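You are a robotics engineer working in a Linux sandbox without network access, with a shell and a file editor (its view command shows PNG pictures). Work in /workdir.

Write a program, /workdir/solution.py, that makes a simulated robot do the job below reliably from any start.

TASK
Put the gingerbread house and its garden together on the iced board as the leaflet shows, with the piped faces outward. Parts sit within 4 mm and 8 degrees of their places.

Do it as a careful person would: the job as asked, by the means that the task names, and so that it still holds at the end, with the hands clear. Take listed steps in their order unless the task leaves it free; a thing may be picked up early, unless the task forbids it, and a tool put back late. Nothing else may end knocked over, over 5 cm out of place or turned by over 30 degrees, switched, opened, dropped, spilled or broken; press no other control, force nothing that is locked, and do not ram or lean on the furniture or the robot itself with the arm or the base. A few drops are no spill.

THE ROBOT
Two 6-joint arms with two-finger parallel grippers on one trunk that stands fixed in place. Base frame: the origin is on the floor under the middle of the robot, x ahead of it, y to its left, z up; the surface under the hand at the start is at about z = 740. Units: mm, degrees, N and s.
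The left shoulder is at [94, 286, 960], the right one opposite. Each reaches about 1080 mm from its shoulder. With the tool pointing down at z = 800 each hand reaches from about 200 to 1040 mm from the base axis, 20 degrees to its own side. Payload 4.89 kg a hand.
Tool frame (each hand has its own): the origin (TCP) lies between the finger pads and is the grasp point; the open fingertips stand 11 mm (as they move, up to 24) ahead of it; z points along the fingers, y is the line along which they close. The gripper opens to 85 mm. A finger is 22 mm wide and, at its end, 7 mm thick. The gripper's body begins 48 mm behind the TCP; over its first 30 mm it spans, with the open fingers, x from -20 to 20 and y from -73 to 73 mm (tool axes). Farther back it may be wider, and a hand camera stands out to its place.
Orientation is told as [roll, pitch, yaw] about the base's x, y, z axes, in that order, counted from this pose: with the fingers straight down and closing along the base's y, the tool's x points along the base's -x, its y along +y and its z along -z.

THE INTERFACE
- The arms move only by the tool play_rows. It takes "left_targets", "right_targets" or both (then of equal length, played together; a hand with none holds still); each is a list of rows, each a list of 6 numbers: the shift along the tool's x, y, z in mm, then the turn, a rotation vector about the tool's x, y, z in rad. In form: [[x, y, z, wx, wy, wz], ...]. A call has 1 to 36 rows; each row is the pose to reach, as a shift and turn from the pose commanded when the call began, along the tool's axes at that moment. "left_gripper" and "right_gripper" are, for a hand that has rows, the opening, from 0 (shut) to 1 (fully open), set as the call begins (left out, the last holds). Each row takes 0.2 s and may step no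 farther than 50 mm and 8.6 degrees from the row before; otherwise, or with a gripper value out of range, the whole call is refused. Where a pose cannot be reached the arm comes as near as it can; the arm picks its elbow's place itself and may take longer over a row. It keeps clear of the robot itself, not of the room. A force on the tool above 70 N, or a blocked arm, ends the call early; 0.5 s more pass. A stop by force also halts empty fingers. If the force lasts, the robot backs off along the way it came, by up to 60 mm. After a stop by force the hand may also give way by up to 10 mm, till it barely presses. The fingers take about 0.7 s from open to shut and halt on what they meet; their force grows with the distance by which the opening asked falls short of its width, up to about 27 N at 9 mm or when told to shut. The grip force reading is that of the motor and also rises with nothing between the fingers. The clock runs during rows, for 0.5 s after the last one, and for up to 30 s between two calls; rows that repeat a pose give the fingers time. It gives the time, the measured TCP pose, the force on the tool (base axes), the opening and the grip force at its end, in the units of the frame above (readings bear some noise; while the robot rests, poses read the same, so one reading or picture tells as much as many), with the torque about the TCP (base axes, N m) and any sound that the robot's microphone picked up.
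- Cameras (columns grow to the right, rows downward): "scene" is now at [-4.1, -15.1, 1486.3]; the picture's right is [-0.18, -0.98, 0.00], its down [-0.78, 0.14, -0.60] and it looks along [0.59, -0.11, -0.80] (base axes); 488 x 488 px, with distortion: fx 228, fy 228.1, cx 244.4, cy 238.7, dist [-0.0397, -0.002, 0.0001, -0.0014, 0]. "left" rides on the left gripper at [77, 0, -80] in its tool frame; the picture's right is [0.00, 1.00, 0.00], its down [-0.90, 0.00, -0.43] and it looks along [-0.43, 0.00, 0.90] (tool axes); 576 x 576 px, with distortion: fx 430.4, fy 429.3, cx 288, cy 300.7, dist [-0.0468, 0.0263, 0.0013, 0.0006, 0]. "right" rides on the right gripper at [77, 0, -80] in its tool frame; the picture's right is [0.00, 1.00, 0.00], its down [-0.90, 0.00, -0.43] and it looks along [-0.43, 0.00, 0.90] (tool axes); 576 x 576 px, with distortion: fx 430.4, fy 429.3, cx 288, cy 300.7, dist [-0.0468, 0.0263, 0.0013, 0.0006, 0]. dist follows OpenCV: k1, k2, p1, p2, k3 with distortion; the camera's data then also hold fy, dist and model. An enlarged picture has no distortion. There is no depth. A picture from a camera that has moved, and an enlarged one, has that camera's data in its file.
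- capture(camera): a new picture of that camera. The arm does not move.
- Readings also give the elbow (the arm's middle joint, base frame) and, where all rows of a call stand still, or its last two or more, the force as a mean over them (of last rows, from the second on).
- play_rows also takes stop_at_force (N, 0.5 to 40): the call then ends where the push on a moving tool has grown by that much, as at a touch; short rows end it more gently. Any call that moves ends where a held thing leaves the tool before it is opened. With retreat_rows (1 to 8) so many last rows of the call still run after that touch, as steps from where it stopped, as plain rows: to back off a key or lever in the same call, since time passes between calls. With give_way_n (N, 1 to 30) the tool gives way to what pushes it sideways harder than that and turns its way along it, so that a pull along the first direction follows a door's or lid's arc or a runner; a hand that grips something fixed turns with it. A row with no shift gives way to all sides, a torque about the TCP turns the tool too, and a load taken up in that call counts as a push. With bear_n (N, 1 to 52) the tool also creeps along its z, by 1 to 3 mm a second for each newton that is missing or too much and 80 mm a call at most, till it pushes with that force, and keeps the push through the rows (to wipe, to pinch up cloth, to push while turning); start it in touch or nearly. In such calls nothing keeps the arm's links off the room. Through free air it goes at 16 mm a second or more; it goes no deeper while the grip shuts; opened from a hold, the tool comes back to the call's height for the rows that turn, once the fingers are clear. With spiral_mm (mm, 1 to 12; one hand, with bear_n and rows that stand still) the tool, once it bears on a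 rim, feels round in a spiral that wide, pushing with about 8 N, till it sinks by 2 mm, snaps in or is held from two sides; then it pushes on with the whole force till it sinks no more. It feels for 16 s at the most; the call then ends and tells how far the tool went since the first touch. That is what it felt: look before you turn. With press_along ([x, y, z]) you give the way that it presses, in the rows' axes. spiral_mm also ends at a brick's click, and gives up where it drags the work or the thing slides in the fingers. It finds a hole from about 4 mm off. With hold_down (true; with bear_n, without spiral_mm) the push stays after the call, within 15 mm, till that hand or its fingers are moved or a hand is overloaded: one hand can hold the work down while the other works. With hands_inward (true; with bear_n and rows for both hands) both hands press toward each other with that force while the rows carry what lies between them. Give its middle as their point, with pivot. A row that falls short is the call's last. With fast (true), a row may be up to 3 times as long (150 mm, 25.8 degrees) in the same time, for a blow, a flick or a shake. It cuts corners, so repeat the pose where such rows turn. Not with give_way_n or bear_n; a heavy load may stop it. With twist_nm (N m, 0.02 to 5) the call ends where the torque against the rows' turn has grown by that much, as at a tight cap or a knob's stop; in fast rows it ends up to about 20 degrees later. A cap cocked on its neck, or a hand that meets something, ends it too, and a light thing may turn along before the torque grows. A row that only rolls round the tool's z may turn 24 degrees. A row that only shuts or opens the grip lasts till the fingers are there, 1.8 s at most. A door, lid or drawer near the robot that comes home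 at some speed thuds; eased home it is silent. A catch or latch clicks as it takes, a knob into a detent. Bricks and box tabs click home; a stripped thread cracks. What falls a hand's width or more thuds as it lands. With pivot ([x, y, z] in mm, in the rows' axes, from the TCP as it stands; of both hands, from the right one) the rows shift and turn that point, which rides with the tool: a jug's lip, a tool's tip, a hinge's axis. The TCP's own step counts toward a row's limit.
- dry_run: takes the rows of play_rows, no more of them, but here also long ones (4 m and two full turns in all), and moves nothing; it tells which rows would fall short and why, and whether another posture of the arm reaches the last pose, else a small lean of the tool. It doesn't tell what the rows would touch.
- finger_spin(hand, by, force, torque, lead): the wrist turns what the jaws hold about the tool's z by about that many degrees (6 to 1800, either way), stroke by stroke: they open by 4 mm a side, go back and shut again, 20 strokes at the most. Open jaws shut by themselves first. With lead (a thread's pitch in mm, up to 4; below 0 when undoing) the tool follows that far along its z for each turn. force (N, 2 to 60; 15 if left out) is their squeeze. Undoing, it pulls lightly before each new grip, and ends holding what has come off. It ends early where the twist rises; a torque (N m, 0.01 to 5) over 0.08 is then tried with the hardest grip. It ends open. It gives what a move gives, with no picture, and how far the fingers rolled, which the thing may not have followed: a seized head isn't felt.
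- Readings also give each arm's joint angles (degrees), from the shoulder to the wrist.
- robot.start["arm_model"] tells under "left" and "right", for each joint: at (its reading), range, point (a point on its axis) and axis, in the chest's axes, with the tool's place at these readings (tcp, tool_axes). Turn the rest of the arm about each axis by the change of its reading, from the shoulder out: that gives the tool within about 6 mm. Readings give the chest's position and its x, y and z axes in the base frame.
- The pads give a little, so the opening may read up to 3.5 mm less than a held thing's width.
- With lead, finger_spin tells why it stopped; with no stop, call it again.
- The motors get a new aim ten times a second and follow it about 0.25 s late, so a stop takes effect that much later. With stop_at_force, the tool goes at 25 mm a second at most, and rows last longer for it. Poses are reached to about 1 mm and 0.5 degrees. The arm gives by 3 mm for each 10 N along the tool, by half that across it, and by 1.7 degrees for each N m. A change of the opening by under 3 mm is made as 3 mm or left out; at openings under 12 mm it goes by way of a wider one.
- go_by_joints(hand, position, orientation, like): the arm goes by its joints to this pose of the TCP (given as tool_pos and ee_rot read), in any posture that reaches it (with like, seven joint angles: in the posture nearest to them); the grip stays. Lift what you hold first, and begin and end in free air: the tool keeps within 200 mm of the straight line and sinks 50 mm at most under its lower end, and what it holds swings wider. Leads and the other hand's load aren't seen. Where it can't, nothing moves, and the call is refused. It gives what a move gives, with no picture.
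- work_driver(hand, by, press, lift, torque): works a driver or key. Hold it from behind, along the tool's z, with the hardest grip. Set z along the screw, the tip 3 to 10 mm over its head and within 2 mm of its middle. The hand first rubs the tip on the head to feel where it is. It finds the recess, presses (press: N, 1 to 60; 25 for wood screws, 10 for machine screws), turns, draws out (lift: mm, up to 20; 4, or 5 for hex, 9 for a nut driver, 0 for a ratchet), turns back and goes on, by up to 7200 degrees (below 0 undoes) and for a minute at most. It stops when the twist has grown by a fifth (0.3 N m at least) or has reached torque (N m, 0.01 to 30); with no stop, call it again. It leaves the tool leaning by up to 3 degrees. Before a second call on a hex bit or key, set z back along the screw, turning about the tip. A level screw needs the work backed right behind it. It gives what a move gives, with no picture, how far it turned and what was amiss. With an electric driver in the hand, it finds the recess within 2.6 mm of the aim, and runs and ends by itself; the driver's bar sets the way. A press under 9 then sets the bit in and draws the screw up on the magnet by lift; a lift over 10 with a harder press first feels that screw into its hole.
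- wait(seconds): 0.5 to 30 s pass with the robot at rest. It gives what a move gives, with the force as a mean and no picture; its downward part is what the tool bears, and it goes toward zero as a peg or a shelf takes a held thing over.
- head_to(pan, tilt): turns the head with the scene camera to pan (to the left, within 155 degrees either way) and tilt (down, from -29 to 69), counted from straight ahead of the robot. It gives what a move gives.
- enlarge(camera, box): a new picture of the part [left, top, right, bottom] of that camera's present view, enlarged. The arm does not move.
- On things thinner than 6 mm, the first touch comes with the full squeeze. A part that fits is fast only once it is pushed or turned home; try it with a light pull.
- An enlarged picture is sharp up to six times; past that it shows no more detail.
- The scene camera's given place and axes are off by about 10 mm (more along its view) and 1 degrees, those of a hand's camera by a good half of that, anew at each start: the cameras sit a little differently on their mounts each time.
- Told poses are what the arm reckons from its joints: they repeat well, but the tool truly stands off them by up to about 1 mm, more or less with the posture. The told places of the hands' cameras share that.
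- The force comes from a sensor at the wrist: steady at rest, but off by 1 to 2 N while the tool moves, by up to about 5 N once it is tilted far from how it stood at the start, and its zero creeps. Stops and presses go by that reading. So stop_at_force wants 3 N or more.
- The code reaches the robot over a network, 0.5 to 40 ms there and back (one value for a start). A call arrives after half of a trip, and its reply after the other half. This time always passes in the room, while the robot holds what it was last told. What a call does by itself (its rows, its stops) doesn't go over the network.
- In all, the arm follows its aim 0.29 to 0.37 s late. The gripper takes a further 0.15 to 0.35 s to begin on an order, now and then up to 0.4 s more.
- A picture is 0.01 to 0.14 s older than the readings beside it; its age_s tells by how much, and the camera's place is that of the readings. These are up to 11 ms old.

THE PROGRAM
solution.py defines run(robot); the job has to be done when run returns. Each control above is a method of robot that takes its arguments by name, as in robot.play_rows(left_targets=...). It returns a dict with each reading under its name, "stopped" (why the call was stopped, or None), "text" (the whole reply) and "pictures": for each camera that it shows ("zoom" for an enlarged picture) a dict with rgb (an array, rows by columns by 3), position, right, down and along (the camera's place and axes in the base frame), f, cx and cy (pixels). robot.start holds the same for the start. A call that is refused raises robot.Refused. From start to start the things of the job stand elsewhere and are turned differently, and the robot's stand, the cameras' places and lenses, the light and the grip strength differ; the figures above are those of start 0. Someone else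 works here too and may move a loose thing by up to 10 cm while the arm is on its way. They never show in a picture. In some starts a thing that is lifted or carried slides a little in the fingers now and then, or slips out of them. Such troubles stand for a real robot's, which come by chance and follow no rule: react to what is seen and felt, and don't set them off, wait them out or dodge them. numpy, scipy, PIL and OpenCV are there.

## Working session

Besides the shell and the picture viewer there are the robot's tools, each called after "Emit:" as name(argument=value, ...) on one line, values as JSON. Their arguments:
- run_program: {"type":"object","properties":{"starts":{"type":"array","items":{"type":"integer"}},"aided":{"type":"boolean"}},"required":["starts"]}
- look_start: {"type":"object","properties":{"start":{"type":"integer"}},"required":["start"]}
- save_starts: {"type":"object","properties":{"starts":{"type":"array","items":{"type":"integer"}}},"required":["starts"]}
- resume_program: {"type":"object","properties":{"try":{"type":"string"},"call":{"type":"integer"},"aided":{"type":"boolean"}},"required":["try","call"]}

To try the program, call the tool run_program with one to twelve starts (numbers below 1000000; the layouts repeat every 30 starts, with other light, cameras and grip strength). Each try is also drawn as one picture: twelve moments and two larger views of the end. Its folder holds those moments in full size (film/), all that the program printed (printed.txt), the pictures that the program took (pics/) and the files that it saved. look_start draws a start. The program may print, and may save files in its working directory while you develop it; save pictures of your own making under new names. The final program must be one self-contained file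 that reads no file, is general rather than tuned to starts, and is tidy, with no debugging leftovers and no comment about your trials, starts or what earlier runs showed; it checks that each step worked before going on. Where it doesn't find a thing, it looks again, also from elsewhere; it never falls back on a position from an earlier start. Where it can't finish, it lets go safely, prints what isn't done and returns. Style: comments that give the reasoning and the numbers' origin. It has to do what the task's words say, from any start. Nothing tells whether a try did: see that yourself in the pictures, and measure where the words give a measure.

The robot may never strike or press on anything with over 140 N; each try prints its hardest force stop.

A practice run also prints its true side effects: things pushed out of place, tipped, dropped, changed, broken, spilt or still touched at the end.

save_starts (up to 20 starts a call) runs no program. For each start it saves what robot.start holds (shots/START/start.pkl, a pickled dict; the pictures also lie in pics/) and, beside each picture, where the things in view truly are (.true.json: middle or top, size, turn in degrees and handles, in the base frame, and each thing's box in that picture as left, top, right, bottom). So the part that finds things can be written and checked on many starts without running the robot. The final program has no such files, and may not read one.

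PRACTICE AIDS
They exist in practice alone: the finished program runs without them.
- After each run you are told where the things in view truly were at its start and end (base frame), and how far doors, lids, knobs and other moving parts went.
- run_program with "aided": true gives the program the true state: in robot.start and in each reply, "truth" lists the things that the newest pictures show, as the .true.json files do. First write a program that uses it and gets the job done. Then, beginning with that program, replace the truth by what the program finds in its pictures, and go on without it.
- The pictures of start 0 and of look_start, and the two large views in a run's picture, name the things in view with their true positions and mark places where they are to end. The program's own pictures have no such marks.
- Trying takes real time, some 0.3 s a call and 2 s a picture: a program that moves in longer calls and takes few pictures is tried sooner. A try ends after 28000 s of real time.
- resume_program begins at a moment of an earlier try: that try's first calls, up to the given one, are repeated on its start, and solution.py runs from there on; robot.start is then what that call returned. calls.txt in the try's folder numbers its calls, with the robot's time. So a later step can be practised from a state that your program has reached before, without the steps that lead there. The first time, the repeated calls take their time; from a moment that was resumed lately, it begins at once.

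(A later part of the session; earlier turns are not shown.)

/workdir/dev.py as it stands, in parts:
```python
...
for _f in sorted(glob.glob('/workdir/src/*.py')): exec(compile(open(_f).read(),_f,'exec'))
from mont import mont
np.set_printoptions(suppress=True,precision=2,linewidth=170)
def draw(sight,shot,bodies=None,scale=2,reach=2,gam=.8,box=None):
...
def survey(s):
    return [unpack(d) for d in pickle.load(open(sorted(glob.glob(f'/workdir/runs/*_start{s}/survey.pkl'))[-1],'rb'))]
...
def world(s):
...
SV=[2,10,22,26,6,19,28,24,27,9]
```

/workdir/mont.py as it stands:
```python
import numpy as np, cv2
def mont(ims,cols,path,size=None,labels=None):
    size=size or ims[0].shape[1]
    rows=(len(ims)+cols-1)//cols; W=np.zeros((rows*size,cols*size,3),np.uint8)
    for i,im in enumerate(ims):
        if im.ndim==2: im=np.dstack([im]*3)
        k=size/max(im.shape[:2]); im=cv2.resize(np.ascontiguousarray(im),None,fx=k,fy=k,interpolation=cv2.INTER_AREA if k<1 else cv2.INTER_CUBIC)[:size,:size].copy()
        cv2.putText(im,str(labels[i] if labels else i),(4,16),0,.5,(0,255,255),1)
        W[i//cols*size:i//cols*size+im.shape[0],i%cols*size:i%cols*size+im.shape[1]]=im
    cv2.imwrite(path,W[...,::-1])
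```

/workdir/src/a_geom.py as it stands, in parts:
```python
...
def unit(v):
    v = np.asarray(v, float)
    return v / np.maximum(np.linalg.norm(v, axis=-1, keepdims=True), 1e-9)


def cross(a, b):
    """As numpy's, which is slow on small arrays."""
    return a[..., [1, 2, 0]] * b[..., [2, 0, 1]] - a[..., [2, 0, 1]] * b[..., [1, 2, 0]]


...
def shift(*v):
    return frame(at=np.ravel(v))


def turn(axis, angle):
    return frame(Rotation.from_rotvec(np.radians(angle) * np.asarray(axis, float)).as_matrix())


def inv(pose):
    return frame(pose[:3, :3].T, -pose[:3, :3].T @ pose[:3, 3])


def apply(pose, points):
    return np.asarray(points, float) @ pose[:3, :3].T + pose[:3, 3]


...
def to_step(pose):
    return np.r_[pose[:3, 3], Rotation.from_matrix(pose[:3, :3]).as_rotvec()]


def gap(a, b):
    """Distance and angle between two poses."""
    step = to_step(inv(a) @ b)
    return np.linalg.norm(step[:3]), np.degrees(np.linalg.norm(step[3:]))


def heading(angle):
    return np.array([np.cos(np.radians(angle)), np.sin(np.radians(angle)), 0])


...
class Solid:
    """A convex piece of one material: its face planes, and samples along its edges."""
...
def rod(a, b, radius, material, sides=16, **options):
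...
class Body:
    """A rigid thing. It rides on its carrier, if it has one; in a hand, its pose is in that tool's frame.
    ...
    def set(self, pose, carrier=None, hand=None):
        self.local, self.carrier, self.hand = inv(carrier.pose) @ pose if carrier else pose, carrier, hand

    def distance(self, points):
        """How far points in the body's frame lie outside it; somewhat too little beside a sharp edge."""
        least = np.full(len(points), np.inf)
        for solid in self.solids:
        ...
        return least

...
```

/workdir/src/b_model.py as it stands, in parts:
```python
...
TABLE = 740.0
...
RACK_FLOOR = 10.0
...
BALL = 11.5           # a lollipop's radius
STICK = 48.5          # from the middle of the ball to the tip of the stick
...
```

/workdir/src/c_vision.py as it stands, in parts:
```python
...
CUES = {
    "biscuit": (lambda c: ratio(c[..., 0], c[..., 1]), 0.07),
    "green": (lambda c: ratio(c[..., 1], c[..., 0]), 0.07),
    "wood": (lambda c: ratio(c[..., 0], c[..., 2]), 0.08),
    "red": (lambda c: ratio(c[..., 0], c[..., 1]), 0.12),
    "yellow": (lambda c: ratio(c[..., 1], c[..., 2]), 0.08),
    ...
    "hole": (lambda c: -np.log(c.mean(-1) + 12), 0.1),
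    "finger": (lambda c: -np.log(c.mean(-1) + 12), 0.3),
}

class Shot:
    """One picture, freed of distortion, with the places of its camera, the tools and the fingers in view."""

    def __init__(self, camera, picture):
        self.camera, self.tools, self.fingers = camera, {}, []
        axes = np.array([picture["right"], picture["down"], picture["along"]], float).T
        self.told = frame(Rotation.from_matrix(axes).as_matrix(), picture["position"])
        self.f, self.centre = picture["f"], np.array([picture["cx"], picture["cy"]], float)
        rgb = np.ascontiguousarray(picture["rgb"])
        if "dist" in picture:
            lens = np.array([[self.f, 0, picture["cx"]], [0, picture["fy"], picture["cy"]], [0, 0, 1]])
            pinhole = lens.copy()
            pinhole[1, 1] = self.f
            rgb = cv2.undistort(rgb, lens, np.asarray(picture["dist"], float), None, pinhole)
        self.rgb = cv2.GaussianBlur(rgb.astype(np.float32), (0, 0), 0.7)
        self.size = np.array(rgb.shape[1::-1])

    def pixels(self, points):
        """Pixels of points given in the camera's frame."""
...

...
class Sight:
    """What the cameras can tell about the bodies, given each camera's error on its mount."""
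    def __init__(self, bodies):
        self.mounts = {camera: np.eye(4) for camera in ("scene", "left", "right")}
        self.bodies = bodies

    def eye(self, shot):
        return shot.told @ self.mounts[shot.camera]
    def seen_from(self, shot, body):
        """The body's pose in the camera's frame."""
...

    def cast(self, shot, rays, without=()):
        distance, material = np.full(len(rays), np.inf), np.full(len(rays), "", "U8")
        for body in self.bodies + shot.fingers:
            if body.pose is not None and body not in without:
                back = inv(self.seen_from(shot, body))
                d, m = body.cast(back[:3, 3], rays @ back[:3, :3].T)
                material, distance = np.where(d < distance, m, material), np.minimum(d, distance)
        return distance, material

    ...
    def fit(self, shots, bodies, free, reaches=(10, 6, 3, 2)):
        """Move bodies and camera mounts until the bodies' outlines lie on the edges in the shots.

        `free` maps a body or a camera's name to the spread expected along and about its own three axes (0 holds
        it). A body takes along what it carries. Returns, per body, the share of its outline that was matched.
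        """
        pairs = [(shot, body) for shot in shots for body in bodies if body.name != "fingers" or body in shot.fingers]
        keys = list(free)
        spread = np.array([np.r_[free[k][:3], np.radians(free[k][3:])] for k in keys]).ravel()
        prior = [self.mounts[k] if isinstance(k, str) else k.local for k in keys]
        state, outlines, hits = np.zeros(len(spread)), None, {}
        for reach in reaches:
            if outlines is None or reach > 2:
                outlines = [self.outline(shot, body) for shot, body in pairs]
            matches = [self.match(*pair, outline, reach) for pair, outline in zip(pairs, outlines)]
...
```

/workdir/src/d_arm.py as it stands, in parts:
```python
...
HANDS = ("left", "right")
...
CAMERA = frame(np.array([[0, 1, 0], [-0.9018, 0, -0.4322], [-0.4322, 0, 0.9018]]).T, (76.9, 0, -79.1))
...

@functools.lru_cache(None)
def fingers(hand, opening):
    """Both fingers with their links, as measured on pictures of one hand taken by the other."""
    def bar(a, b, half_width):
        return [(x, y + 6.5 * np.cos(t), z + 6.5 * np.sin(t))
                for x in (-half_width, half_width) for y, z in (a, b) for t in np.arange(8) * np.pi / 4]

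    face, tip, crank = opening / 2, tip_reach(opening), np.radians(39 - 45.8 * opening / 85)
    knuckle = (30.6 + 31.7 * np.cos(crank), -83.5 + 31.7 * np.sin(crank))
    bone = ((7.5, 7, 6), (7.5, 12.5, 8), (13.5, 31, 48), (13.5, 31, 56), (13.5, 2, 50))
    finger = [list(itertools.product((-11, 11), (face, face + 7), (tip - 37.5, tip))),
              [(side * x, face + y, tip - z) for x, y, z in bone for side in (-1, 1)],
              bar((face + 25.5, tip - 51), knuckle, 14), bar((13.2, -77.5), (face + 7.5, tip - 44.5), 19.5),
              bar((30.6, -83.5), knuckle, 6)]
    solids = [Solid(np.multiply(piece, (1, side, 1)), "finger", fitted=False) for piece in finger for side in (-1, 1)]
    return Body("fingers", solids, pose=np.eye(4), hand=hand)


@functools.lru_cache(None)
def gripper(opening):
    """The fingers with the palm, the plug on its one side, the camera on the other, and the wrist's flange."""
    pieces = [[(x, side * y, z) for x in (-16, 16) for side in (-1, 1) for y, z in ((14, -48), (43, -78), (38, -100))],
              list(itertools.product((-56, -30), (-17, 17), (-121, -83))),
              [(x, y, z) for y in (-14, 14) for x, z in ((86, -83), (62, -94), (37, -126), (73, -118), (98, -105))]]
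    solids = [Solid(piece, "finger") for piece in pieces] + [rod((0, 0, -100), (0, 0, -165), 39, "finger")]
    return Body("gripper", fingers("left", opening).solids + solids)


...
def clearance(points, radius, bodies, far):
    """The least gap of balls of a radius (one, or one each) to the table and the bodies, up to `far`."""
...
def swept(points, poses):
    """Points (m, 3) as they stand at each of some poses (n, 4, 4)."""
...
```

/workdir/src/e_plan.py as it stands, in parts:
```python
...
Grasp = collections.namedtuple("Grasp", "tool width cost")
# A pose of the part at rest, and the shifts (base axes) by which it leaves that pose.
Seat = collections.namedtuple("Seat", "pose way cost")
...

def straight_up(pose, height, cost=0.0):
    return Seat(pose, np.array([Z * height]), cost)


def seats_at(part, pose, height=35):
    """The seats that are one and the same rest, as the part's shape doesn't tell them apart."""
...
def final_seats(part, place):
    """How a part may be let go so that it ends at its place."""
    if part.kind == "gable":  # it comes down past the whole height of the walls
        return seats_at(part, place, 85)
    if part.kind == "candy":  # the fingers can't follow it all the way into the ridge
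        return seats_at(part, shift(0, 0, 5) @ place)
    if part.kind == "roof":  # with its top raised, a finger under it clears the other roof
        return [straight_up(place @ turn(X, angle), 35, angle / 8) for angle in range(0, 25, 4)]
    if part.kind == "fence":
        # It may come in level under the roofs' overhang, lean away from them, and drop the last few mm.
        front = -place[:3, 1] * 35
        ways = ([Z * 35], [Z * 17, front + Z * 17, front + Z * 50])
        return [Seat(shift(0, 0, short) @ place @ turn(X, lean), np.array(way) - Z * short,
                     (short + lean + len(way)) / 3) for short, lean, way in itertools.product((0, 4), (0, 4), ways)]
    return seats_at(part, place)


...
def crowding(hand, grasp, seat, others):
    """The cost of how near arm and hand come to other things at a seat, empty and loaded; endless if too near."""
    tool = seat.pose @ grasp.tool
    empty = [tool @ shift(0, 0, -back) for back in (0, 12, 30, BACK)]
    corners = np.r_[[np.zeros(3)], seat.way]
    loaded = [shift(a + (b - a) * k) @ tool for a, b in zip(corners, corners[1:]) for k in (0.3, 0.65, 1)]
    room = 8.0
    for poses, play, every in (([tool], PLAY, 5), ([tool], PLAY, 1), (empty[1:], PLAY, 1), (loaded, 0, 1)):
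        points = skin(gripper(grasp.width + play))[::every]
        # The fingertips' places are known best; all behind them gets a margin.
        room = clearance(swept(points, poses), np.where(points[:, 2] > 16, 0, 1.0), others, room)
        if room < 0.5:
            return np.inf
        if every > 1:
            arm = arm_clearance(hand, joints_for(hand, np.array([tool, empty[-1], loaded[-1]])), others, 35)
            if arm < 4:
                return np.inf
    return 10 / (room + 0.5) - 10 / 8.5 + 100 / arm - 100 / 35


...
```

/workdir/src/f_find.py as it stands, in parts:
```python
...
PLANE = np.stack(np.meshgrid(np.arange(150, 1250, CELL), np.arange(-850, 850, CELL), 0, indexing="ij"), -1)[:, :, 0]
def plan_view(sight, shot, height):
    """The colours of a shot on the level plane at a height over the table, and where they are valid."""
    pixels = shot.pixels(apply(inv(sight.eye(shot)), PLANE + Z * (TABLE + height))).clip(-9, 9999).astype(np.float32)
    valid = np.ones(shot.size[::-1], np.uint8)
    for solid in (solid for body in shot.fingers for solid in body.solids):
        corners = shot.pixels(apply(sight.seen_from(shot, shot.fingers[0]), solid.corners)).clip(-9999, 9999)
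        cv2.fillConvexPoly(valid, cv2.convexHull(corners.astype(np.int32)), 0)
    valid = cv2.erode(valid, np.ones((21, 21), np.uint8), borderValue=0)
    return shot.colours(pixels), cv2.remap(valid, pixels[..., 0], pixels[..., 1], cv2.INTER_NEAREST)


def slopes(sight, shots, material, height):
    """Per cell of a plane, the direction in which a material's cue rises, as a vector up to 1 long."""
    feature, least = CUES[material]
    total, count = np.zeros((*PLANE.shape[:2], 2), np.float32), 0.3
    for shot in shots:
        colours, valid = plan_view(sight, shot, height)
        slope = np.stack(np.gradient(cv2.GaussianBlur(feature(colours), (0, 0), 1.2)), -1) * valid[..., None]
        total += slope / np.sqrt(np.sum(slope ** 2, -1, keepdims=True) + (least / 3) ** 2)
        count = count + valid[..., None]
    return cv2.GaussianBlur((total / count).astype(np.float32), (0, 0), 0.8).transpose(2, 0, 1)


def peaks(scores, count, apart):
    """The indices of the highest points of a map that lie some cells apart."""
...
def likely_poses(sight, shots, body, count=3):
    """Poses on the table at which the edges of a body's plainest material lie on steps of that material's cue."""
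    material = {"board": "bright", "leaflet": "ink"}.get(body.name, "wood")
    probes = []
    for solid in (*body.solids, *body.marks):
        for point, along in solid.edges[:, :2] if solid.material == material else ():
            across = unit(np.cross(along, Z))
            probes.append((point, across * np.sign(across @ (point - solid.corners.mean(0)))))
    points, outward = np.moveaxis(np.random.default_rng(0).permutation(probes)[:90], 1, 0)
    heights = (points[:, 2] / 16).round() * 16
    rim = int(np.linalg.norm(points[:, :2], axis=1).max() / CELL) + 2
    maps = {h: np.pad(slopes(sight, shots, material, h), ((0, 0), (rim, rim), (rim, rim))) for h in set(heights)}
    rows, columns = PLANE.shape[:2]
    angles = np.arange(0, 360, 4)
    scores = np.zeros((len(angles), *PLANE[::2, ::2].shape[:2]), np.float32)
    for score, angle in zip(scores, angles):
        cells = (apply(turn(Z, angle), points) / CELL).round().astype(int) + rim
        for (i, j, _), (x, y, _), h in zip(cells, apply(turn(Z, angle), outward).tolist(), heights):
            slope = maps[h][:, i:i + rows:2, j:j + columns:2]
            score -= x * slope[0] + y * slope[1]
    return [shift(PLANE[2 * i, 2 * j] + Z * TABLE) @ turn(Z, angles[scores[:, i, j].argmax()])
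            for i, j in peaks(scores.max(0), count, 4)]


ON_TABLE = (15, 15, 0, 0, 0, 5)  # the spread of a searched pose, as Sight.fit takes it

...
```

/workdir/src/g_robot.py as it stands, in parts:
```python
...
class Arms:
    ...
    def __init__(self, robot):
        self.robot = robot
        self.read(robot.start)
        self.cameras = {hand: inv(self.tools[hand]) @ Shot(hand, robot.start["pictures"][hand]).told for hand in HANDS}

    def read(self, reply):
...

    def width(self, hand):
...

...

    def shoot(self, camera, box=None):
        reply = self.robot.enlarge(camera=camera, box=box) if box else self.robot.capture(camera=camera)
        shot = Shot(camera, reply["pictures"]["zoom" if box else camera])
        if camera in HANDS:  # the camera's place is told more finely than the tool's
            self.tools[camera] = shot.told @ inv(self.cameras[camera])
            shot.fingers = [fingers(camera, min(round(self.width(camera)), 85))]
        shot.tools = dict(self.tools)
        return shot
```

```bash
cd /workdir; python3 - <<'E'
p='src/c_vision.py';s=open(p).read()
s=s.replace('''        self.bodies = bodies

    def eye''','''        # How far the mounts may be off, as the robot's notes tell it, until they have been measured.
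        self.doubts = {"left": (6, 6, 8, 0.6, 0.6, 0.6), "right": (6, 6, 8, 0.6, 0.6, 0.6), "scene": (9, 9, 12, 1, 1, 1)}
        self.bodies = bodies

    def eye''')
open(p,'w').write(s)
p='src/f_find.py';s=open(p).read()
i=s.index('ON_TABLE')
s=s[:i]+'''def likely_lollipops(sight, shots, part, count=4):
    """Poses at which a round spot of the ball's colour has a pale streak running from it."""
    weights = np.float32((1, -2, 1) if part.materials[0] == "red" else (-0.2, 1.2, -1))
    heights = BALL + np.array([0, RACK_FLOOR, 20])  # on the table, on a rack, on its rails or the board
    scores = []
    for height in heights:
        total, seen = 0, 1
        for shot in shots:
            colours, valid = plan_view(sight, shot, height)
            tint = cv2.GaussianBlur(colours @ weights, (0, 0), 0.9)
            ring = [np.roll(tint, (4.4 * heading(a)[:2]).round().astype(int), (0, 1)) for a in range(0, 360, 45)]
            total, seen = total + (tint - np.sort(ring, 0)[-2]).clip(0) * valid, seen + valid
        scores.append(total / seen)
    scores = np.array(scores)
    attitudes = np.array([turn(Z, a) @ turn(Y, -tilt) for a in range(0, 360, 6) for tilt in range(50, 111, 10)])
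    poses = []
    for i, j in peaks(scores.max(0), count, 5):
        ball = PLANE[i, j] + Z * (TABLE + heights[scores[:, i, j].argmax()])
        streak = 0
        for shot in shots:
            stick = swept(np.outer(np.arange(17, STICK, 4), -Z), attitudes) + ball
            aside = attitudes[:, None, :3, 1] * 7
            on, *beside = (CUES["sugar"][0](shot.colours(shot.pixels(apply(inv(sight.eye(shot)), stick + aside * k))))
                           for k in (0, -1, 1))
            streak = streak + (on - np.maximum(*beside)).clip(-0.05, 0.25).mean(1)
        poses.append(shift(ball) @ attitudes[streak.argmax()])
    return poses


def find(sight, shots, body):
    """Find the board, a rack, the leaflet or a lollipop anywhere. Returns the share of its outline that matches."""
    if isinstance(body, Part):
        poses, spread = likely_lollipops(sight, shots, body), (5, 5, 5, 10, 10, 0)
    else:  # all but the leaflet have an outline that is the same when turned by half
        angles, spread = (0,) if body.name == "leaflet" else (0, 180), (15, 15, 0, 0, 0, 5)
        poses = [pose @ turn(Z, angle) for pose in likely_poses(sight, shots, body) for angle in angles]
    seen = [body] + [other for other in sight.bodies if other.carrier is body]
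    mounts, tried = sight.mounts, []
    for pose in poses:
        body.set(pose)
        sight.mounts = dict(mounts)
        doubts = {} if isinstance(body, Part) else sight.doubts
        shares = sight.fit(shots, seen, {body: spread, **doubts}, (12, 7, 4, 2) if doubts else (4, 3, 2))
        tried.append((np.mean(list(shares.values())), body.pose, sight.mounts))
    share, body.local, sight.mounts = max(tried, key=lambda entry: entry[0])
    print(np.array([t[0] for t in tried]),end='')
    return share
'''
open(p,'w').write(s)
E
cat > t.py <<'E'
from dev import *
ims=[]
for s in SV:
    K,P=world(s);T=[b.pose for b in K+P[-2:]];S=Sight(K+P);sh=survey(s)[:4];t0=time.time();o=[]
    for b in K+P[-2:]: b.set(None)
    for b in K: find(S,sh,b)
    free={b:(5,5,0,0,0,2) for b in K};free.update(S.doubts)
    sc=S.fit(sh,K+P[:10],free);print()
    for b in P[-2:]:
        sc[b]=find(S,sh,b)
        for k in sorted(sh,key=lambda k:np.abs(k.pixels(apply(S.seen_from(k,b),[0,0,0]))-288).max())[:1]:
            c=k.pixels(apply(S.seen_from(k,b),[0,0,-18])).astype(int).clip(40,536);ims.append(draw(S,k,[b],4,box=np.r_[c-40,c+40]))
    print(s,' | '.join('%.1f/%.1f:%.2f'%(gap(p,b.pose)[0],np.degrees(np.arccos(p[:3,2 if b in P else 0]@b.pose[:3,2 if b in P else 0])),sc[b]) for p,b in zip(T,K+P[-2:]) if p is not None),'%.1f'%(time.time()-t0))
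mont(ims,5,'pics/a.png',300)
E
export OMP_NUM_THREADS=1 OPENBLAS_NUM_THREADS=1; python3 t.py
```

```text
[0.4  0.88 0.37 0.28 0.33 0.34][0.92 0.4  0.19 0.16 0.17 0.18][0.95 0.45 0.13 0.12 0.14 0.14][0.8  0.35 0.21]
[0.94 0.36 0.41 0.47][0.94 0.83 0.49 0.24]2 3.6/0.5:0.90 | 4.3/0.2:0.96 | 4.1/0.0:0.96 | 4.3/0.1:0.75 | 6.4/8.0:0.94 | 3.6/2.0:0.94 12.9
[0.43 0.91 0.2  0.22 0.2  0.19][0.92 0.69 0.21 0.16 0.5  0.56][0.46 0.9  0.22 0.15 0.29 0.17][0.78 0.34 0.16]
[0.95 0.47 0.34 0.37][0.99 0.31 0.59 0.38]10 6.0/0.3:0.90 | 6.4/0.2:0.97 | 6.0/0.3:0.97 | 6.9/0.2:0.75 | 6.8/1.1:0.95 | 6.3/2.1:0.99 10.1
[0.4  0.86 0.32 0.37 0.27 0.22][0.42 0.93 0.16 0.21 0.17 0.16][0.4  0.91 0.12 0.15 0.1  0.13][0.81 0.37 0.2 ]
[0.99 0.55 0.27 0.48][0.9  0.24 0.5  0.27]22 3.4/0.2:0.86 | 4.6/0.4:0.93 | 4.6/0.6:0.93 | 4.9/0.2:0.74 | 7.1/6.8:0.90 11.2
[0.43 0.9  0.33 0.41 0.39 0.34][0.2  0.28 0.19 0.16 0.17 0.19][0.89 0.42 0.09 0.12 0.07 0.08][0.89 0.35 0.27]
[0.95 0.38 0.29 0.43][0.95 0.24 0.56 0.23]26 2.8/0.0:0.89 | 7.5/176.9:0.36 | 1.2/0.0:0.93 | 2.3/0.3:0.87 | 3.1/0.3:0.95 11.5
[0.41 0.81 0.17 0.25 0.31 0.26][0.63 0.3  0.17 0.15 0.16 0.18][0.92 0.42 0.12 0.13 0.13 0.15][0.8  0.22 0.29]
[0.98 0.29 0.28 0.44][0.77 0.46 0.48 0.64]6 4.4/0.3:0.81 | 2.8/0.2:0.90 | 2.0/0.7:0.94 | 4.5/0.6:0.73 | 3.4/2.2:0.98 | 10.3/9.1:0.77 11.2
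[0.39 0.9  0.32 0.24 0.29 0.35][0.91 0.57 0.18 0.22 0.19 0.18][0.94 0.45 0.14 0.13 0.1  0.13][0.82 0.33 0.37]
[0.89 0.47 0.31 0.3 ][0.95 0.63 0.53 0.49]19 4.4/0.1:0.88 | 5.6/0.3:0.99 | 5.3/0.1:0.90 | 4.7/0.5:0.74 | 6.2/0.8:0.89 | 6.6/3.4:0.95 12.2
[0.42 0.85 0.41 0.31 0.34 0.25][0.92 0.52 0.17 0.18 0.19 0.14][0.94 0.42 0.14 0.11 0.13 0.11][0.85 0.4  0.33]
[0.96 0.36 0.54 0.28][0.98 0.1  0.64 0.41]28 2.1/0.2:0.88 | 2.5/0.4:1.00 | 1.6/0.0:0.97 | 2.2/0.0:0.77 | 4.4/8.8:0.96 | 37.2/162.5:0.98 12.3
[0.42 0.91 0.43 0.52 0.47 0.27][0.92 0.38 0.12 0.12 0.18 0.16][0.93 0.44 0.13 0.15 0.13 0.14][0.82 0.16 0.22]
[0.88 0.4  0.27 0.26][0.96 0.49 0.65 0.35]24 5.0/0.4:0.90 | 5.1/0.1:0.99 | 4.0/0.3:0.93 | 4.1/0.3:0.75 | 3.1/70.0:0.88 | 6.9/13.6:0.96 12.1
[0.41 0.87 0.33 0.42 0.35 0.26][0.96 0.43 0.16 0.16 0.14 0.13][0.42 0.92 0.2  0.18 0.11 0.11][0.84 0.31 0.28]
[0.97 0.38 0.41 0.45][0.88 0.44 0.48 0.64]27 6.0/0.3:0.88 | 6.6/0.3:0.92 | 7.3/0.2:0.94 | 7.0/0.5:0.73 | 7.4/39.5:0.97 | 17.5/20.4:0.88 12.5
[0.88 0.45 0.36 0.36 0.36 0.34][0.43 0.91 0.2  0.17 0.12 0.13][0.93 0.44 0.13 0.15 0.12 0.11][0.83 0.18 0.23]
[1.   0.51 0.59 0.47][0.84 0.34 0.47 0.55]9 2.1/0.0:0.88 | 2.8/0.1:0.99 | 2.8/0.5:0.95 | 2.3/0.4:0.76 | 3.5/3.2:1.00 | 5.0/19.2:0.84 11.8
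```

View /workdir/pics/a.png

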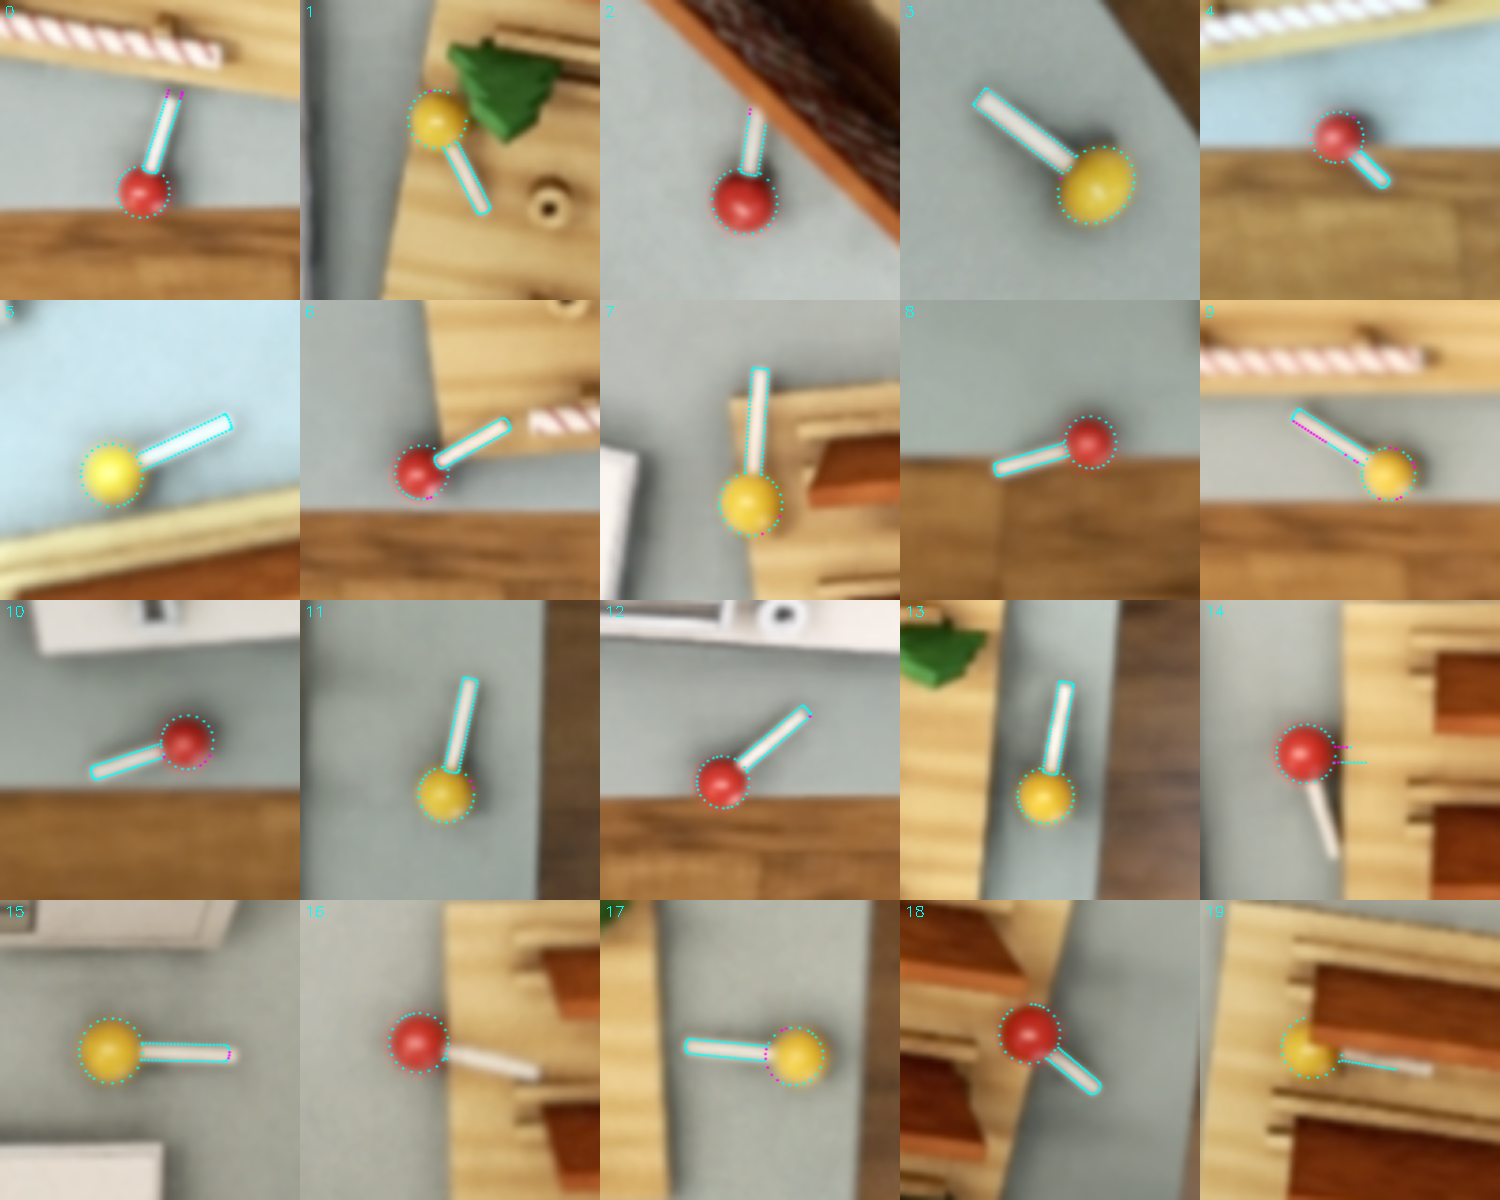

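```bash
cd /workdir; cat > t.py <<'E'
from dev import *
s=26
K,P=world(s);T=K[1].pose;S=Sight(K+P);sh=survey(s)[:4]
c=likely_poses(S,sh,K[1],5)
print([to_step(inv(T)@p)*[1,1,1,57,57,57] for p in c])
ims=[]
q=apply(T,[0,0,0]);i,j=((q[:2]-PLANE[0,0,:2])/CELL).astype(int)
for k in sh[2:]: ims.append(plan_view(S,k,16)[0][i-50:i+50,j-50:j+50].clip(0,255).astype('u1'))
m=slopes(S,sh,'wood',16)[:,i-50:i+50,j-50:j+50];ims.append((np.dstack([m[0],m[1],0*m[0]])*127+128).astype('u1'))
mont(ims,3,'pics/a.png',450)
E
export OMP_NUM_THREADS=1 OPENBLAS_NUM_THREADS=1; python3 t.py
```

```text
[array([ -8.28, -23.82,   0.  ,   0.  ,   0.  ,  -0.99]), array([ 486.83,  369.31,    0.  ,   -0.  ,   -0.  , -136.29]), array([432.39, 388.38,   0.  ,   0.  ,   0.  , 142.26]), array([ 453.31,  334.03,    0.  ,   -0.  ,   -0.  , -136.29]), array([-10.03,  44.98,   0.  ,   0.  ,   0.  , 178.08])]
```

View /workdir/pics/a.png

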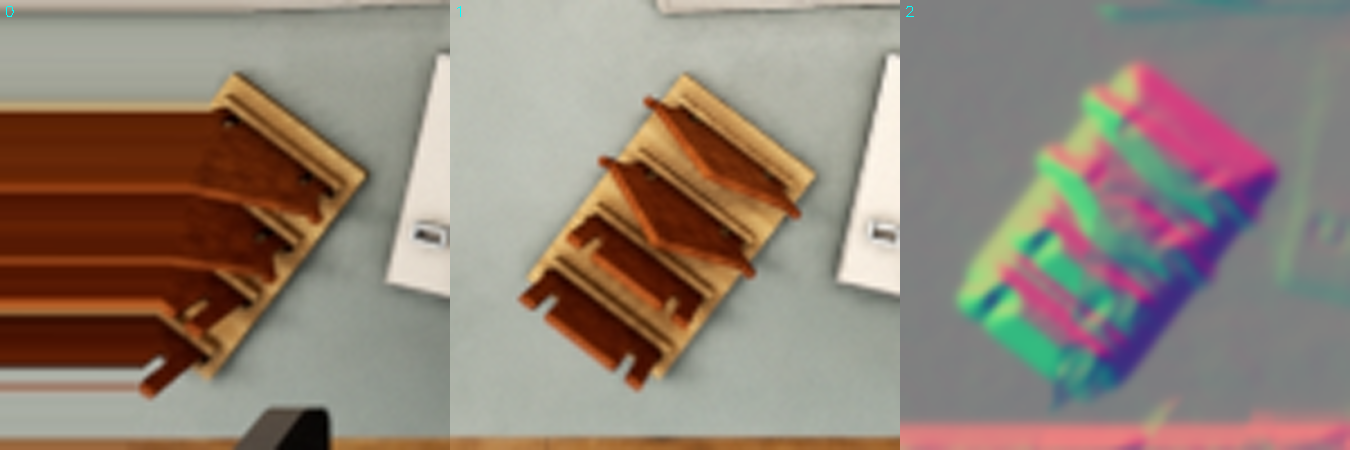

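```bash
cd /workdir; python3 - <<'E'
p='src/f_find.py';s=open(p).read()
s=s.replace('''    feature, least = CUES[material]
''','''    # From afar, wood must be told from biscuit as well as from the table: it is the yellower of the two.
    feature, least = (lambda c: c[..., 1] - c[..., 2], 14) if material == "wood" else CUES[material]
''')
s=s.replace("peaks(scores.max(0), count, 4)]","peaks(scores.max(0), count, 2)]")
i=s.index('def likely_lollipops')
s=s[:i]+'''def likely_balls(sight, shots, colour, count=4):
    """Places of round spots that have more of a colour than nearly all around them."""
    weights = np.float32((1, -2, 1) if colour == "red" else (-0.2, 1.2, -1))
    heights = BALL + np.array([0, RACK_FLOOR, 20])  # on the table, on a rack, on its rails or the board
    scores = []
    for height in heights:
        total, seen = 0, 1
        for shot in shots:
            colours, valid = plan_view(sight, shot, height)
            tint = cv2.GaussianBlur(colours @ weights, (0, 0), 0.9)
            ring = [np.roll(tint, (4.4 * heading(a)[:2]).round().astype(int), (0, 1)) for a in range(0, 360, 45)]
            total, seen = total + (tint - np.sort(ring, 0)[-2]).clip(0) * valid, seen + valid
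        scores.append(total / seen)
    scores = np.array(scores)
    return [PLANE[i, j] + Z * (TABLE + heights[scores[:, i, j].argmax()]) for i, j in peaks(scores.max(0), count, 5)]


def fit_lollipop(sight, shots, part, reach):
    """Fit the ball, turn the stick to the pale streak that runs from it, and fit the whole.

    `reach` is how far off the ball may be, in mm. Returns the share of the outline that matches.
    """
    ball = Body("ball", part.solids[:1], pose=part.pose, hand=part.hand)
    others = Sight([ball if body is part else body for body in sight.bodies])
    others.mounts = sight.mounts
    pixels = max(reach * shot.f / np.linalg.norm(sight.seen_from(shot, ball)[:3, 3]) for shot in shots)
    others.fit(shots, [ball], {ball: (reach, reach, reach, 0, 0, 0)}, (int(pixels) + 4, int(pixels / 2) + 3, 3, 2))
    k = np.arange(5000) + 0.5  # directions about 3 degrees apart
    ways = np.sqrt(1 - (1 - k / 2500) ** 2)[:, None] * heading_of(137.508 * k) + (1 - k / 2500)[:, None] * Z
    lengths = np.arange(BALL + 4, STICK + 7, 3.5)
    streak = np.zeros(len(ways))
    for shot in shots:
        pose = sight.seen_from(shot, ball)
        stick = apply(pose, ways[:, None] * lengths[:, None])
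        aside = unit(cross(stick, ways[:, None] @ pose[:3, :3].T)) * 5.5
        on, *beside = (CUES["sugar"][0](shot.colours(shot.pixels(stick + aside * k).clip(-9, 9999))) for k in (0, -1, 1))
        # Beyond the tip the streak has to end, which tells how steep the stick is.
        streak += (on - np.maximum(*beside)).clip(0, 0.15) @ np.where(lengths < STICK + 1, 1, -1)
    if not part.hand:  # the stick can't lie within a rack or the board
        for body in (body for body in others.bodies if body.pose is not None and body is not ball):
            for length in (30, STICK - 3):
                streak[body.distance(apply(inv(body.pose) @ ball.pose, ways * length)) < 0] = 0
    axis = -ways[streak.argmax()]
    part.set(ball.pose @ turn(unit(np.cross(Z, axis)), np.degrees(np.arccos(axis[2]))), hand=part.hand)
    return sight.fit(shots, [part], {part: (2, 2, 2, 10, 10, 0)}, (6, 4, 3, 2))[part]


def find(sight, shots, body):
    """Find the board, a rack, the leaflet or a lollipop anywhere. Returns the share of its outline that matches."""
    mounts, tried = sight.mounts, []
    if isinstance(body, Part):
        for place in likely_balls(sight, shots, body.materials[0]):
            body.set(shift(place))
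            tried.append((fit_lollipop(sight, shots, body, 6), body.pose, mounts))
    else:
        seen = [body] + [other for other in sight.bodies if other.carrier is body]
        angles = (0,) if body.name == "leaflet" else (0, 180)  # a half turn doesn't change the others' outlines
        for pose, angle in itertools.product(likely_poses(sight, shots, body), angles):
            body.set(pose @ turn(Z, angle))
            sight.mounts = dict(mounts)
            shares = sight.fit(shots, seen, {body: (15, 15, 0, 0, 0, 5), **sight.doubts}, (12, 7, 4, 2))
            tried.append((np.mean(list(shares.values())), body.pose, sight.mounts))
    share, body.local, sight.mounts = max(tried, key=lambda entry: entry[0])
    print(np.array([t[0] for t in tried]),end='')
    return share
'''
s=s.replace("heading_of(","heading(")
open(p,'w').write(s)
p='src/a_geom.py';s=open(p).read()
s=s.replace("    return np.array([np.cos(np.radians(angle)), np.sin(np.radians(angle)), 0])","    return np.multiply.outer(np.cos(np.radians(angle)), X) + np.multiply.outer(np.sin(np.radians(angle)), Y)")
open(p,'w').write(s)
E
cat > t.py <<'E'
from dev import *
ims=[]
for s in SV:
    K,P=world(s);T=[b.pose for b in K+P[-2:]];S=Sight(K+P);sh=survey(s)[:4];t0=time.time();o=[]
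    for b in K+P[-2:]: b.set(None)
    for b in K: find(S,sh,b)
    free={b:(5,5,0,0,0,2) for b in K};free.update(S.doubts)
    sc=S.fit(sh,K+P[:10],free);print()
    for b in P[-2:]:
        sc[b]=find(S,sh,b)
        for k in sorted(sh,key=lambda k:np.abs(k.pixels(apply(S.seen_from(k,b),[0,0,0]))-288).max())[:1]:
            c=k.pixels(apply(S.seen_from(k,b),[0,0,-18])).astype(int).clip(40,536);ims.append(draw(S,k,[b],4,box=np.r_[c-40,c+40]))
    print(s,' | '.join('%.1f/%.1f:%.2f'%(gap(p,b.pose)[0],np.degrees(np.arccos(p[:3,2 if b in P else 0]@b.pose[:3,2 if b in P else 0])),sc[b]) for p,b in zip(T,K+P[-2:]) if p is not None),'%.1f'%(time.time()-t0))
mont(ims,5,'pics/a.png',250)
E
export OMP_NUM_THREADS=1 OPENBLAS_NUM_THREADS=1; python3 t.py
```

```text
[0.4  0.88 0.37 0.28 0.3  0.53][0.93 0.4  0.22 0.18 0.11 0.14][0.45 0.95 0.19 0.28 0.11 0.18][0.79 0.35 0.2 ]
[0.91 0.35 0.42 0.47][0.95 1.   0.44 0.3 ]2 3.9/0.5:0.90 | 4.6/0.2:0.97 | 4.4/0.0:0.96 | 4.6/0.1:0.75 | 5.6/1.7:0.91 | 512.8/45.2:1.00 12.5
[0.43 0.91 0.2  0.22 0.2  0.19][0.91 0.69 0.16 0.16 0.13 0.13][0.45 0.9  0.16 0.14 0.16 0.16][0.78 0.34 0.34]
[0.97 0.38 0.39 0.63][0.98 0.45 0.61 0.43]10 6.4/0.3:0.90 | 6.8/0.2:0.96 | 6.4/0.3:0.97 | 7.2/0.2:0.75 | 7.0/3.4:0.97 | 6.6/1.9:0.98 11.4
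[0.4  0.86 0.32 0.37 0.27 0.22][0.94 0.43 0.13 0.15 0.17 0.19][0.91 0.4  0.15 0.39 0.18 0.23][0.81 0.34 0.37]
[0.98 0.49 0.34 0.35][0.95 0.41 0.41 0.44]22 3.3/0.2:0.86 | 4.5/0.4:0.93 | 4.5/0.6:0.93 | 4.7/0.2:0.74 | 3.6/2.9:0.95 12.4
[0.43 0.9  0.33 0.41 0.39 0.34][0.32 0.94 0.15 0.16 0.23 0.2 ][0.89 0.42 0.19 0.19 0.2  0.15][0.89 0.65 0.33]
[0.96 0.56 0.63 0.45][0.95 0.41 0.79 0.78]26 2.3/0.1:0.89 | 2.4/0.1:0.96 | 0.6/0.0:0.93 | 1.7/0.3:0.86 | 2.1/1.4:0.95 12.3
[0.41 0.81 0.17 0.25 0.31 0.26][0.93 0.4  0.16 0.19 0.26 0.2 ][0.92 0.42 0.17 0.18 0.13 0.15][0.78 0.53 0.29]
[0.98 0.4  0.44 0.54][0.8  0.77 0.32 0.63]6 4.3/0.3:0.81 | 2.5/0.2:0.89 | 2.1/0.7:0.94 | 5.5/0.6:0.72 | 3.0/2.3:0.98 | 7.7/2.6:0.80 12.7
[0.39 0.9  0.32 0.24 0.29 0.35][0.91 0.57 0.21 0.23 0.26 0.19][0.94 0.45 0.18 0.26 0.22 0.17][0.82 0.52 0.33]
[0.9  0.59 0.42 0.4 ][0.95 0.64 0.79 0.51]19 4.4/0.1:0.88 | 5.6/0.3:0.99 | 5.3/0.1:0.90 | 4.7/0.5:0.74 | 6.4/0.7:0.90 | 6.6/4.2:0.95 11.7
[0.42 0.85 0.41 0.31 0.34 0.25][0.92 0.52 0.18 0.17 0.11 0.1 ][0.94 0.42 0.19 0.19 0.16 0.15][0.85 0.4  0.32]
[0.92 0.33 0.46 0.44][0.98 0.4  0.4  0.47]28 1.9/0.2:0.88 | 2.2/0.4:1.00 | 1.2/0.0:0.97 | 1.8/0.0:0.78 | 5.1/6.5:0.92 | 36.8/161.8:0.98 11.8
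[0.42 0.91 0.43 0.52 0.46 0.29][0.93 0.42 0.15 0.13 0.22 0.22][0.93 0.44 0.17 0.24 0.27 0.17][0.82 0.14 0.15]
[0.9  0.47 0.42 0.59][0.98 0.65 0.5  0.62]24 5.6/0.4:0.90 | 5.4/0.1:0.99 | 4.4/0.3:0.93 | 4.6/0.3:0.75 | 3.9/2.6:0.90 | 5.1/2.6:0.98 11.8
[0.41 0.87 0.33 0.42 0.35 0.26][0.96 0.43 0.24 0.34 0.28 0.23][0.92 0.42 0.16 0.21 0.16 0.15][0.84 0.31 0.57]
[0.96 0.46 0.5  0.62][1.   0.45 0.52 0.4 ]27 5.7/0.3:0.88 | 6.4/0.3:0.92 | 7.1/0.2:0.94 | 6.8/0.5:0.73 | 7.4/9.9:0.96 | 7.9/11.2:1.00 13.8
[0.88 0.45 0.36 0.36 0.36 0.34][0.43 0.91 0.17 0.21 0.23 0.18][0.44 0.93 0.21 0.18 0.16 0.17][0.83 0.5  0.18]
[1.   0.49 0.63 0.52][0.92 0.39 0.43 0.64]9 2.1/0.0:0.88 | 2.8/0.1:0.99 | 2.8/0.5:0.95 | 2.3/0.4:0.76 | 3.7/3.4:1.00 | 2.6/7.7:0.92 13.1
```

View /workdir/pics/a.png

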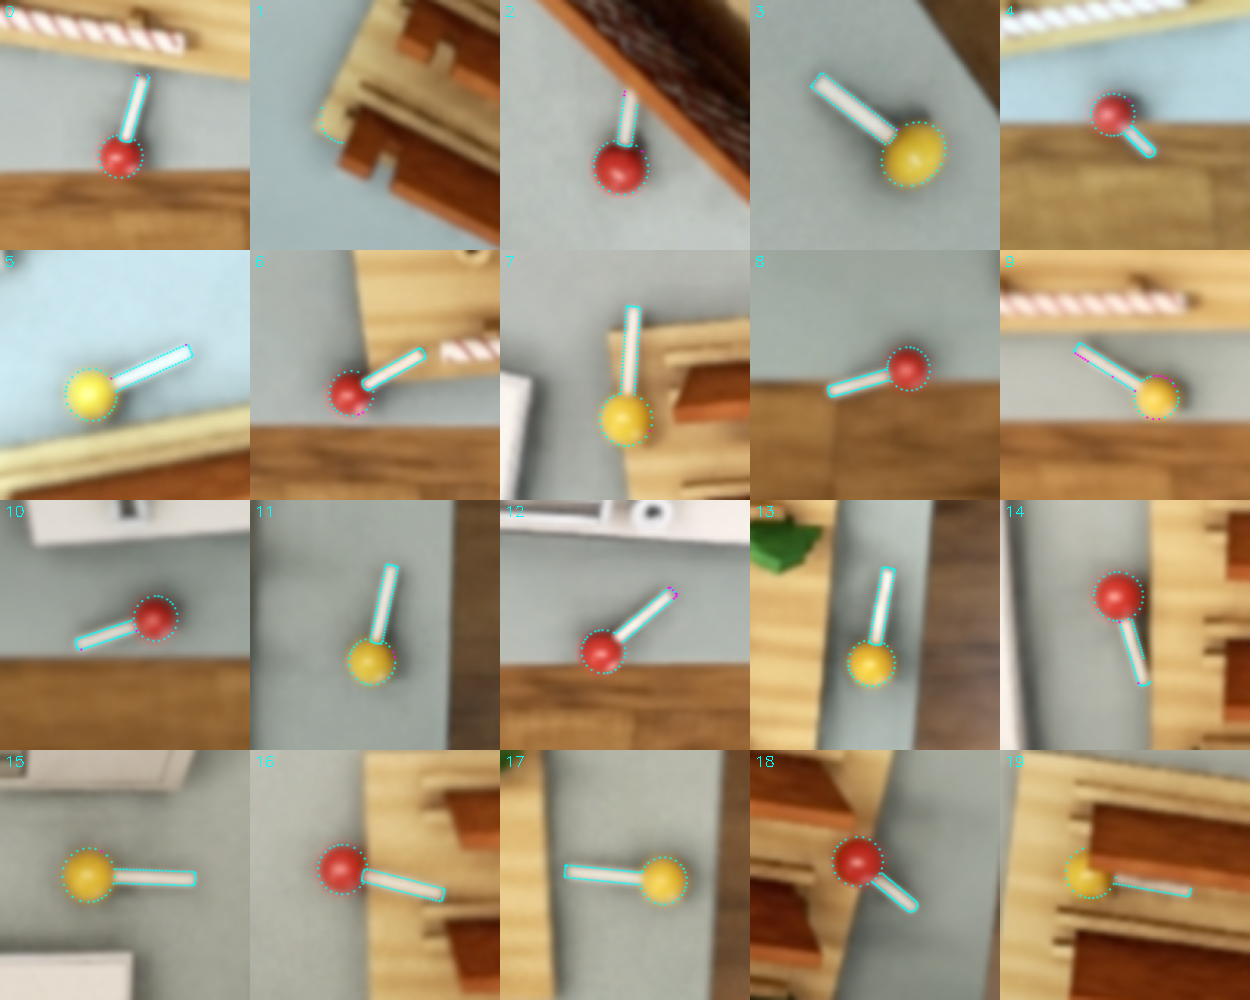

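```bash
cd /workdir; python3 - <<'E'
p='src/f_find.py';s=open(p).read()
i=s.index('def find(')
s=s[:i]+'''def find_lollipop(sight, shots, part):
    """Find a lollipop anywhere; tells whether that worked."""
    others = [body for body in sight.bodies if body is not part and body.pose is not None and not body.hand]
    for place in likely_balls(sight, shots, part.materials[0]):
        part.set(shift(place))
        if fit_lollipop(sight, shots, part, 6) > 0.7 and clearance(part.pose[None, :3, 3], 6, others, 1) > 0:
            return True
    part.set(None)
    return False


def find_stand(sight, shots, body):
    """Find the board, a rack or the leaflet anywhere, with what it carries; tells whether that worked."""
    seen = [body] + [other for other in sight.bodies if other.carrier is body]
    angles = (0,) if body.name == "leaflet" else (0, 180)  # a half turn doesn't change the others' outlines
    mounts = sight.mounts
    tried = [(0.62, None, mounts)]  # the least share of the outlines that has to match
    for pose in likely_poses(sight, shots, body):
        for angle in angles:
            body.set(pose @ turn(Z, angle))
            sight.mounts = dict(mounts)
            shares = sight.fit(shots, seen, {body: (15, 15, 0, 0, 0, 5), **sight.doubts}, (12, 7, 4, 2))
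            tried.append((np.mean(list(shares.values())), body.pose, sight.mounts))
        if max(entry[0] for entry in tried) > 0.75:
            break
    _, body.local, sight.mounts = max(tried, key=lambda entry: entry[0])
    return body.pose is not None
'''
open(p,'w').write(s)

p='src/e_plan.py';s=open(p).read()
s=s.replace('''def straight_up(pose, height, cost=0.0):
    return Seat(pose, np.array([Z * height]), cost)


def seats_at(part, pose, height=35):''','''def straight_up(pose, height, cost=0.0):
    return Seat(pose, np.array([Z * height, Z * (height + 18)]), cost)


def seats_at(part, pose, height=17):''')
s=s.replace("return seats_at(part, place, 85)","return seats_at(part, place, 74)")
s=s.replace("turn(X, angle), 35, angle / 8)","turn(X, angle), 14, angle / 8)")
s=s.replace("ways = ([Z * 35], [Z * 17,","ways = ([Z * 17, Z * 35], [Z * 17,")
s=s.replace("# A pose of the part at rest, and the shifts (base axes) by which it leaves that pose.","# A pose of the part at rest, and the shifts (base axes) by which it leaves that pose; the first just frees it.")
s=s.replace("for k in (0.3, 0.65, 1)]","for k in (0.5, 1)]")
open(p,'w').write(s)

p='src/c_vision.py';s=open(p).read()
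s=s.replace('''        pairs = [(shot, body) for shot in shots for body in bodies if body.name != "fingers" or body in shot.fingers]''','''        pairs = list(itertools.product(shots, bodies))''')
open(p,'w').write(s)

p='src/g_robot.py';s=open(p).read()
i=s.index('    def shoot')
s=s[:i]+'''    def shoot(self, camera, box=None):
        reply = self.robot.enlarge(camera=camera, box=box) if box else self.robot.capture(camera=camera)
        shot = Shot(camera, reply["pictures"]["zoom" if box else camera])
        if camera in HANDS:  # the camera's place is told more finely than the tool's
            self.tools[camera] = shot.told @ inv(self.cameras[camera])
        shot.tools = dict(self.tools)
        shot.fingers = [gripper(min(round(self.width(hand)), 85), hand) for hand in HANDS]
        return shot
'''
s=s.replace('''        self.cameras = {hand: inv(self.tools[hand]) @ Shot(hand, robot.start["pictures"][hand]).told for hand in HANDS}''','''        self.lenses = {camera: Shot(camera, picture) for camera, picture in robot.start["pictures"].items()}
        self.cameras = {hand: inv(self.tools[hand]) @ self.lenses[hand].told for hand in HANDS}''')
open(p,'w').write(s)

p='src/d_arm.py';s=open(p).read()
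s=s.replace('''@functools.lru_cache(None)
def fingers(hand, opening):''','''def fingers(opening):''')
s=s.replace('''    solids = [Solid(np.multiply(piece, (1, side, 1)), "finger", fitted=False) for piece in finger for side in (-1, 1)]
    return Body("fingers", solids, pose=np.eye(4), hand=hand)
''','''    return [np.multiply(piece, (1, side, 1)) for piece in finger for side in (-1, 1)]
''')
s=s.replace("def gripper(opening):","def gripper(opening, hand=None):")
s=s.replace('''    solids = [Solid(piece, "finger") for piece in pieces] + [rod((0, 0, -100), (0, 0, -165), 39, "finger")]
    return Body("gripper", fingers("left", opening).solids + solids)''','''    solids = [Solid(piece, "gripper", fitted=False) for piece in fingers(opening) + pieces]
    solids.append(rod((0, 0, -100), (0, 0, -165), 39, "gripper", fitted=False))
    return Body("gripper", solids, pose=np.eye(4), hand=hand)''')
open(p,'w').write(s)

p='src/c_vision.py';s=open(p).read()
s=s.replace('''    "finger": (lambda c: -np.log(c.mean(-1) + 12), 0.3),
''','')
s=s.replace("self.fingers","self.grippers").replace("shot.fingers","shot.grippers").replace("its camera, the tools and the fingers in view","its camera, the tools and the grippers")
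open(p,'w').write(s)
p='src/g_robot.py';s=open(p).read();s=s.replace("shot.fingers","shot.grippers");open(p,'w').write(s)
p='src/f_find.py';s=open(p).read()
s=s.replace('''    for solid in (solid for body in shot.fingers for solid in body.solids):
        corners = shot.pixels(apply(sight.seen_from(shot, shot.fingers[0]), solid.corners)).clip(-9999, 9999)
        cv2.fillConvexPoly(valid, cv2.convexHull(corners.astype(np.int32)), 0)
''','''    for body in shot.grippers:
        for corners in (apply(sight.seen_from(shot, body), solid.corners) for solid in body.solids):
            if corners[:, 2].min() > 5:
                cv2.fillConvexPoly(valid, cv2.convexHull(shot.pixels(corners).astype(np.int32)), 0)
''')
open(p,'w').write(s)
E
python3 - <<'E'
exec(open('/workdir/dev.py').read().replace('from mont import mont',''))
g=gripper(16,'left');print(g.distance(CAMERA[None,:3,3]), g.distance(apply(CAMERA,[[0,0,-12],[8,0,-12],[0,-8,-12],[0,8,-12]])))
E
```

```text
[7.34] [-4.66 -4.66  1.24 -4.8 ]
```

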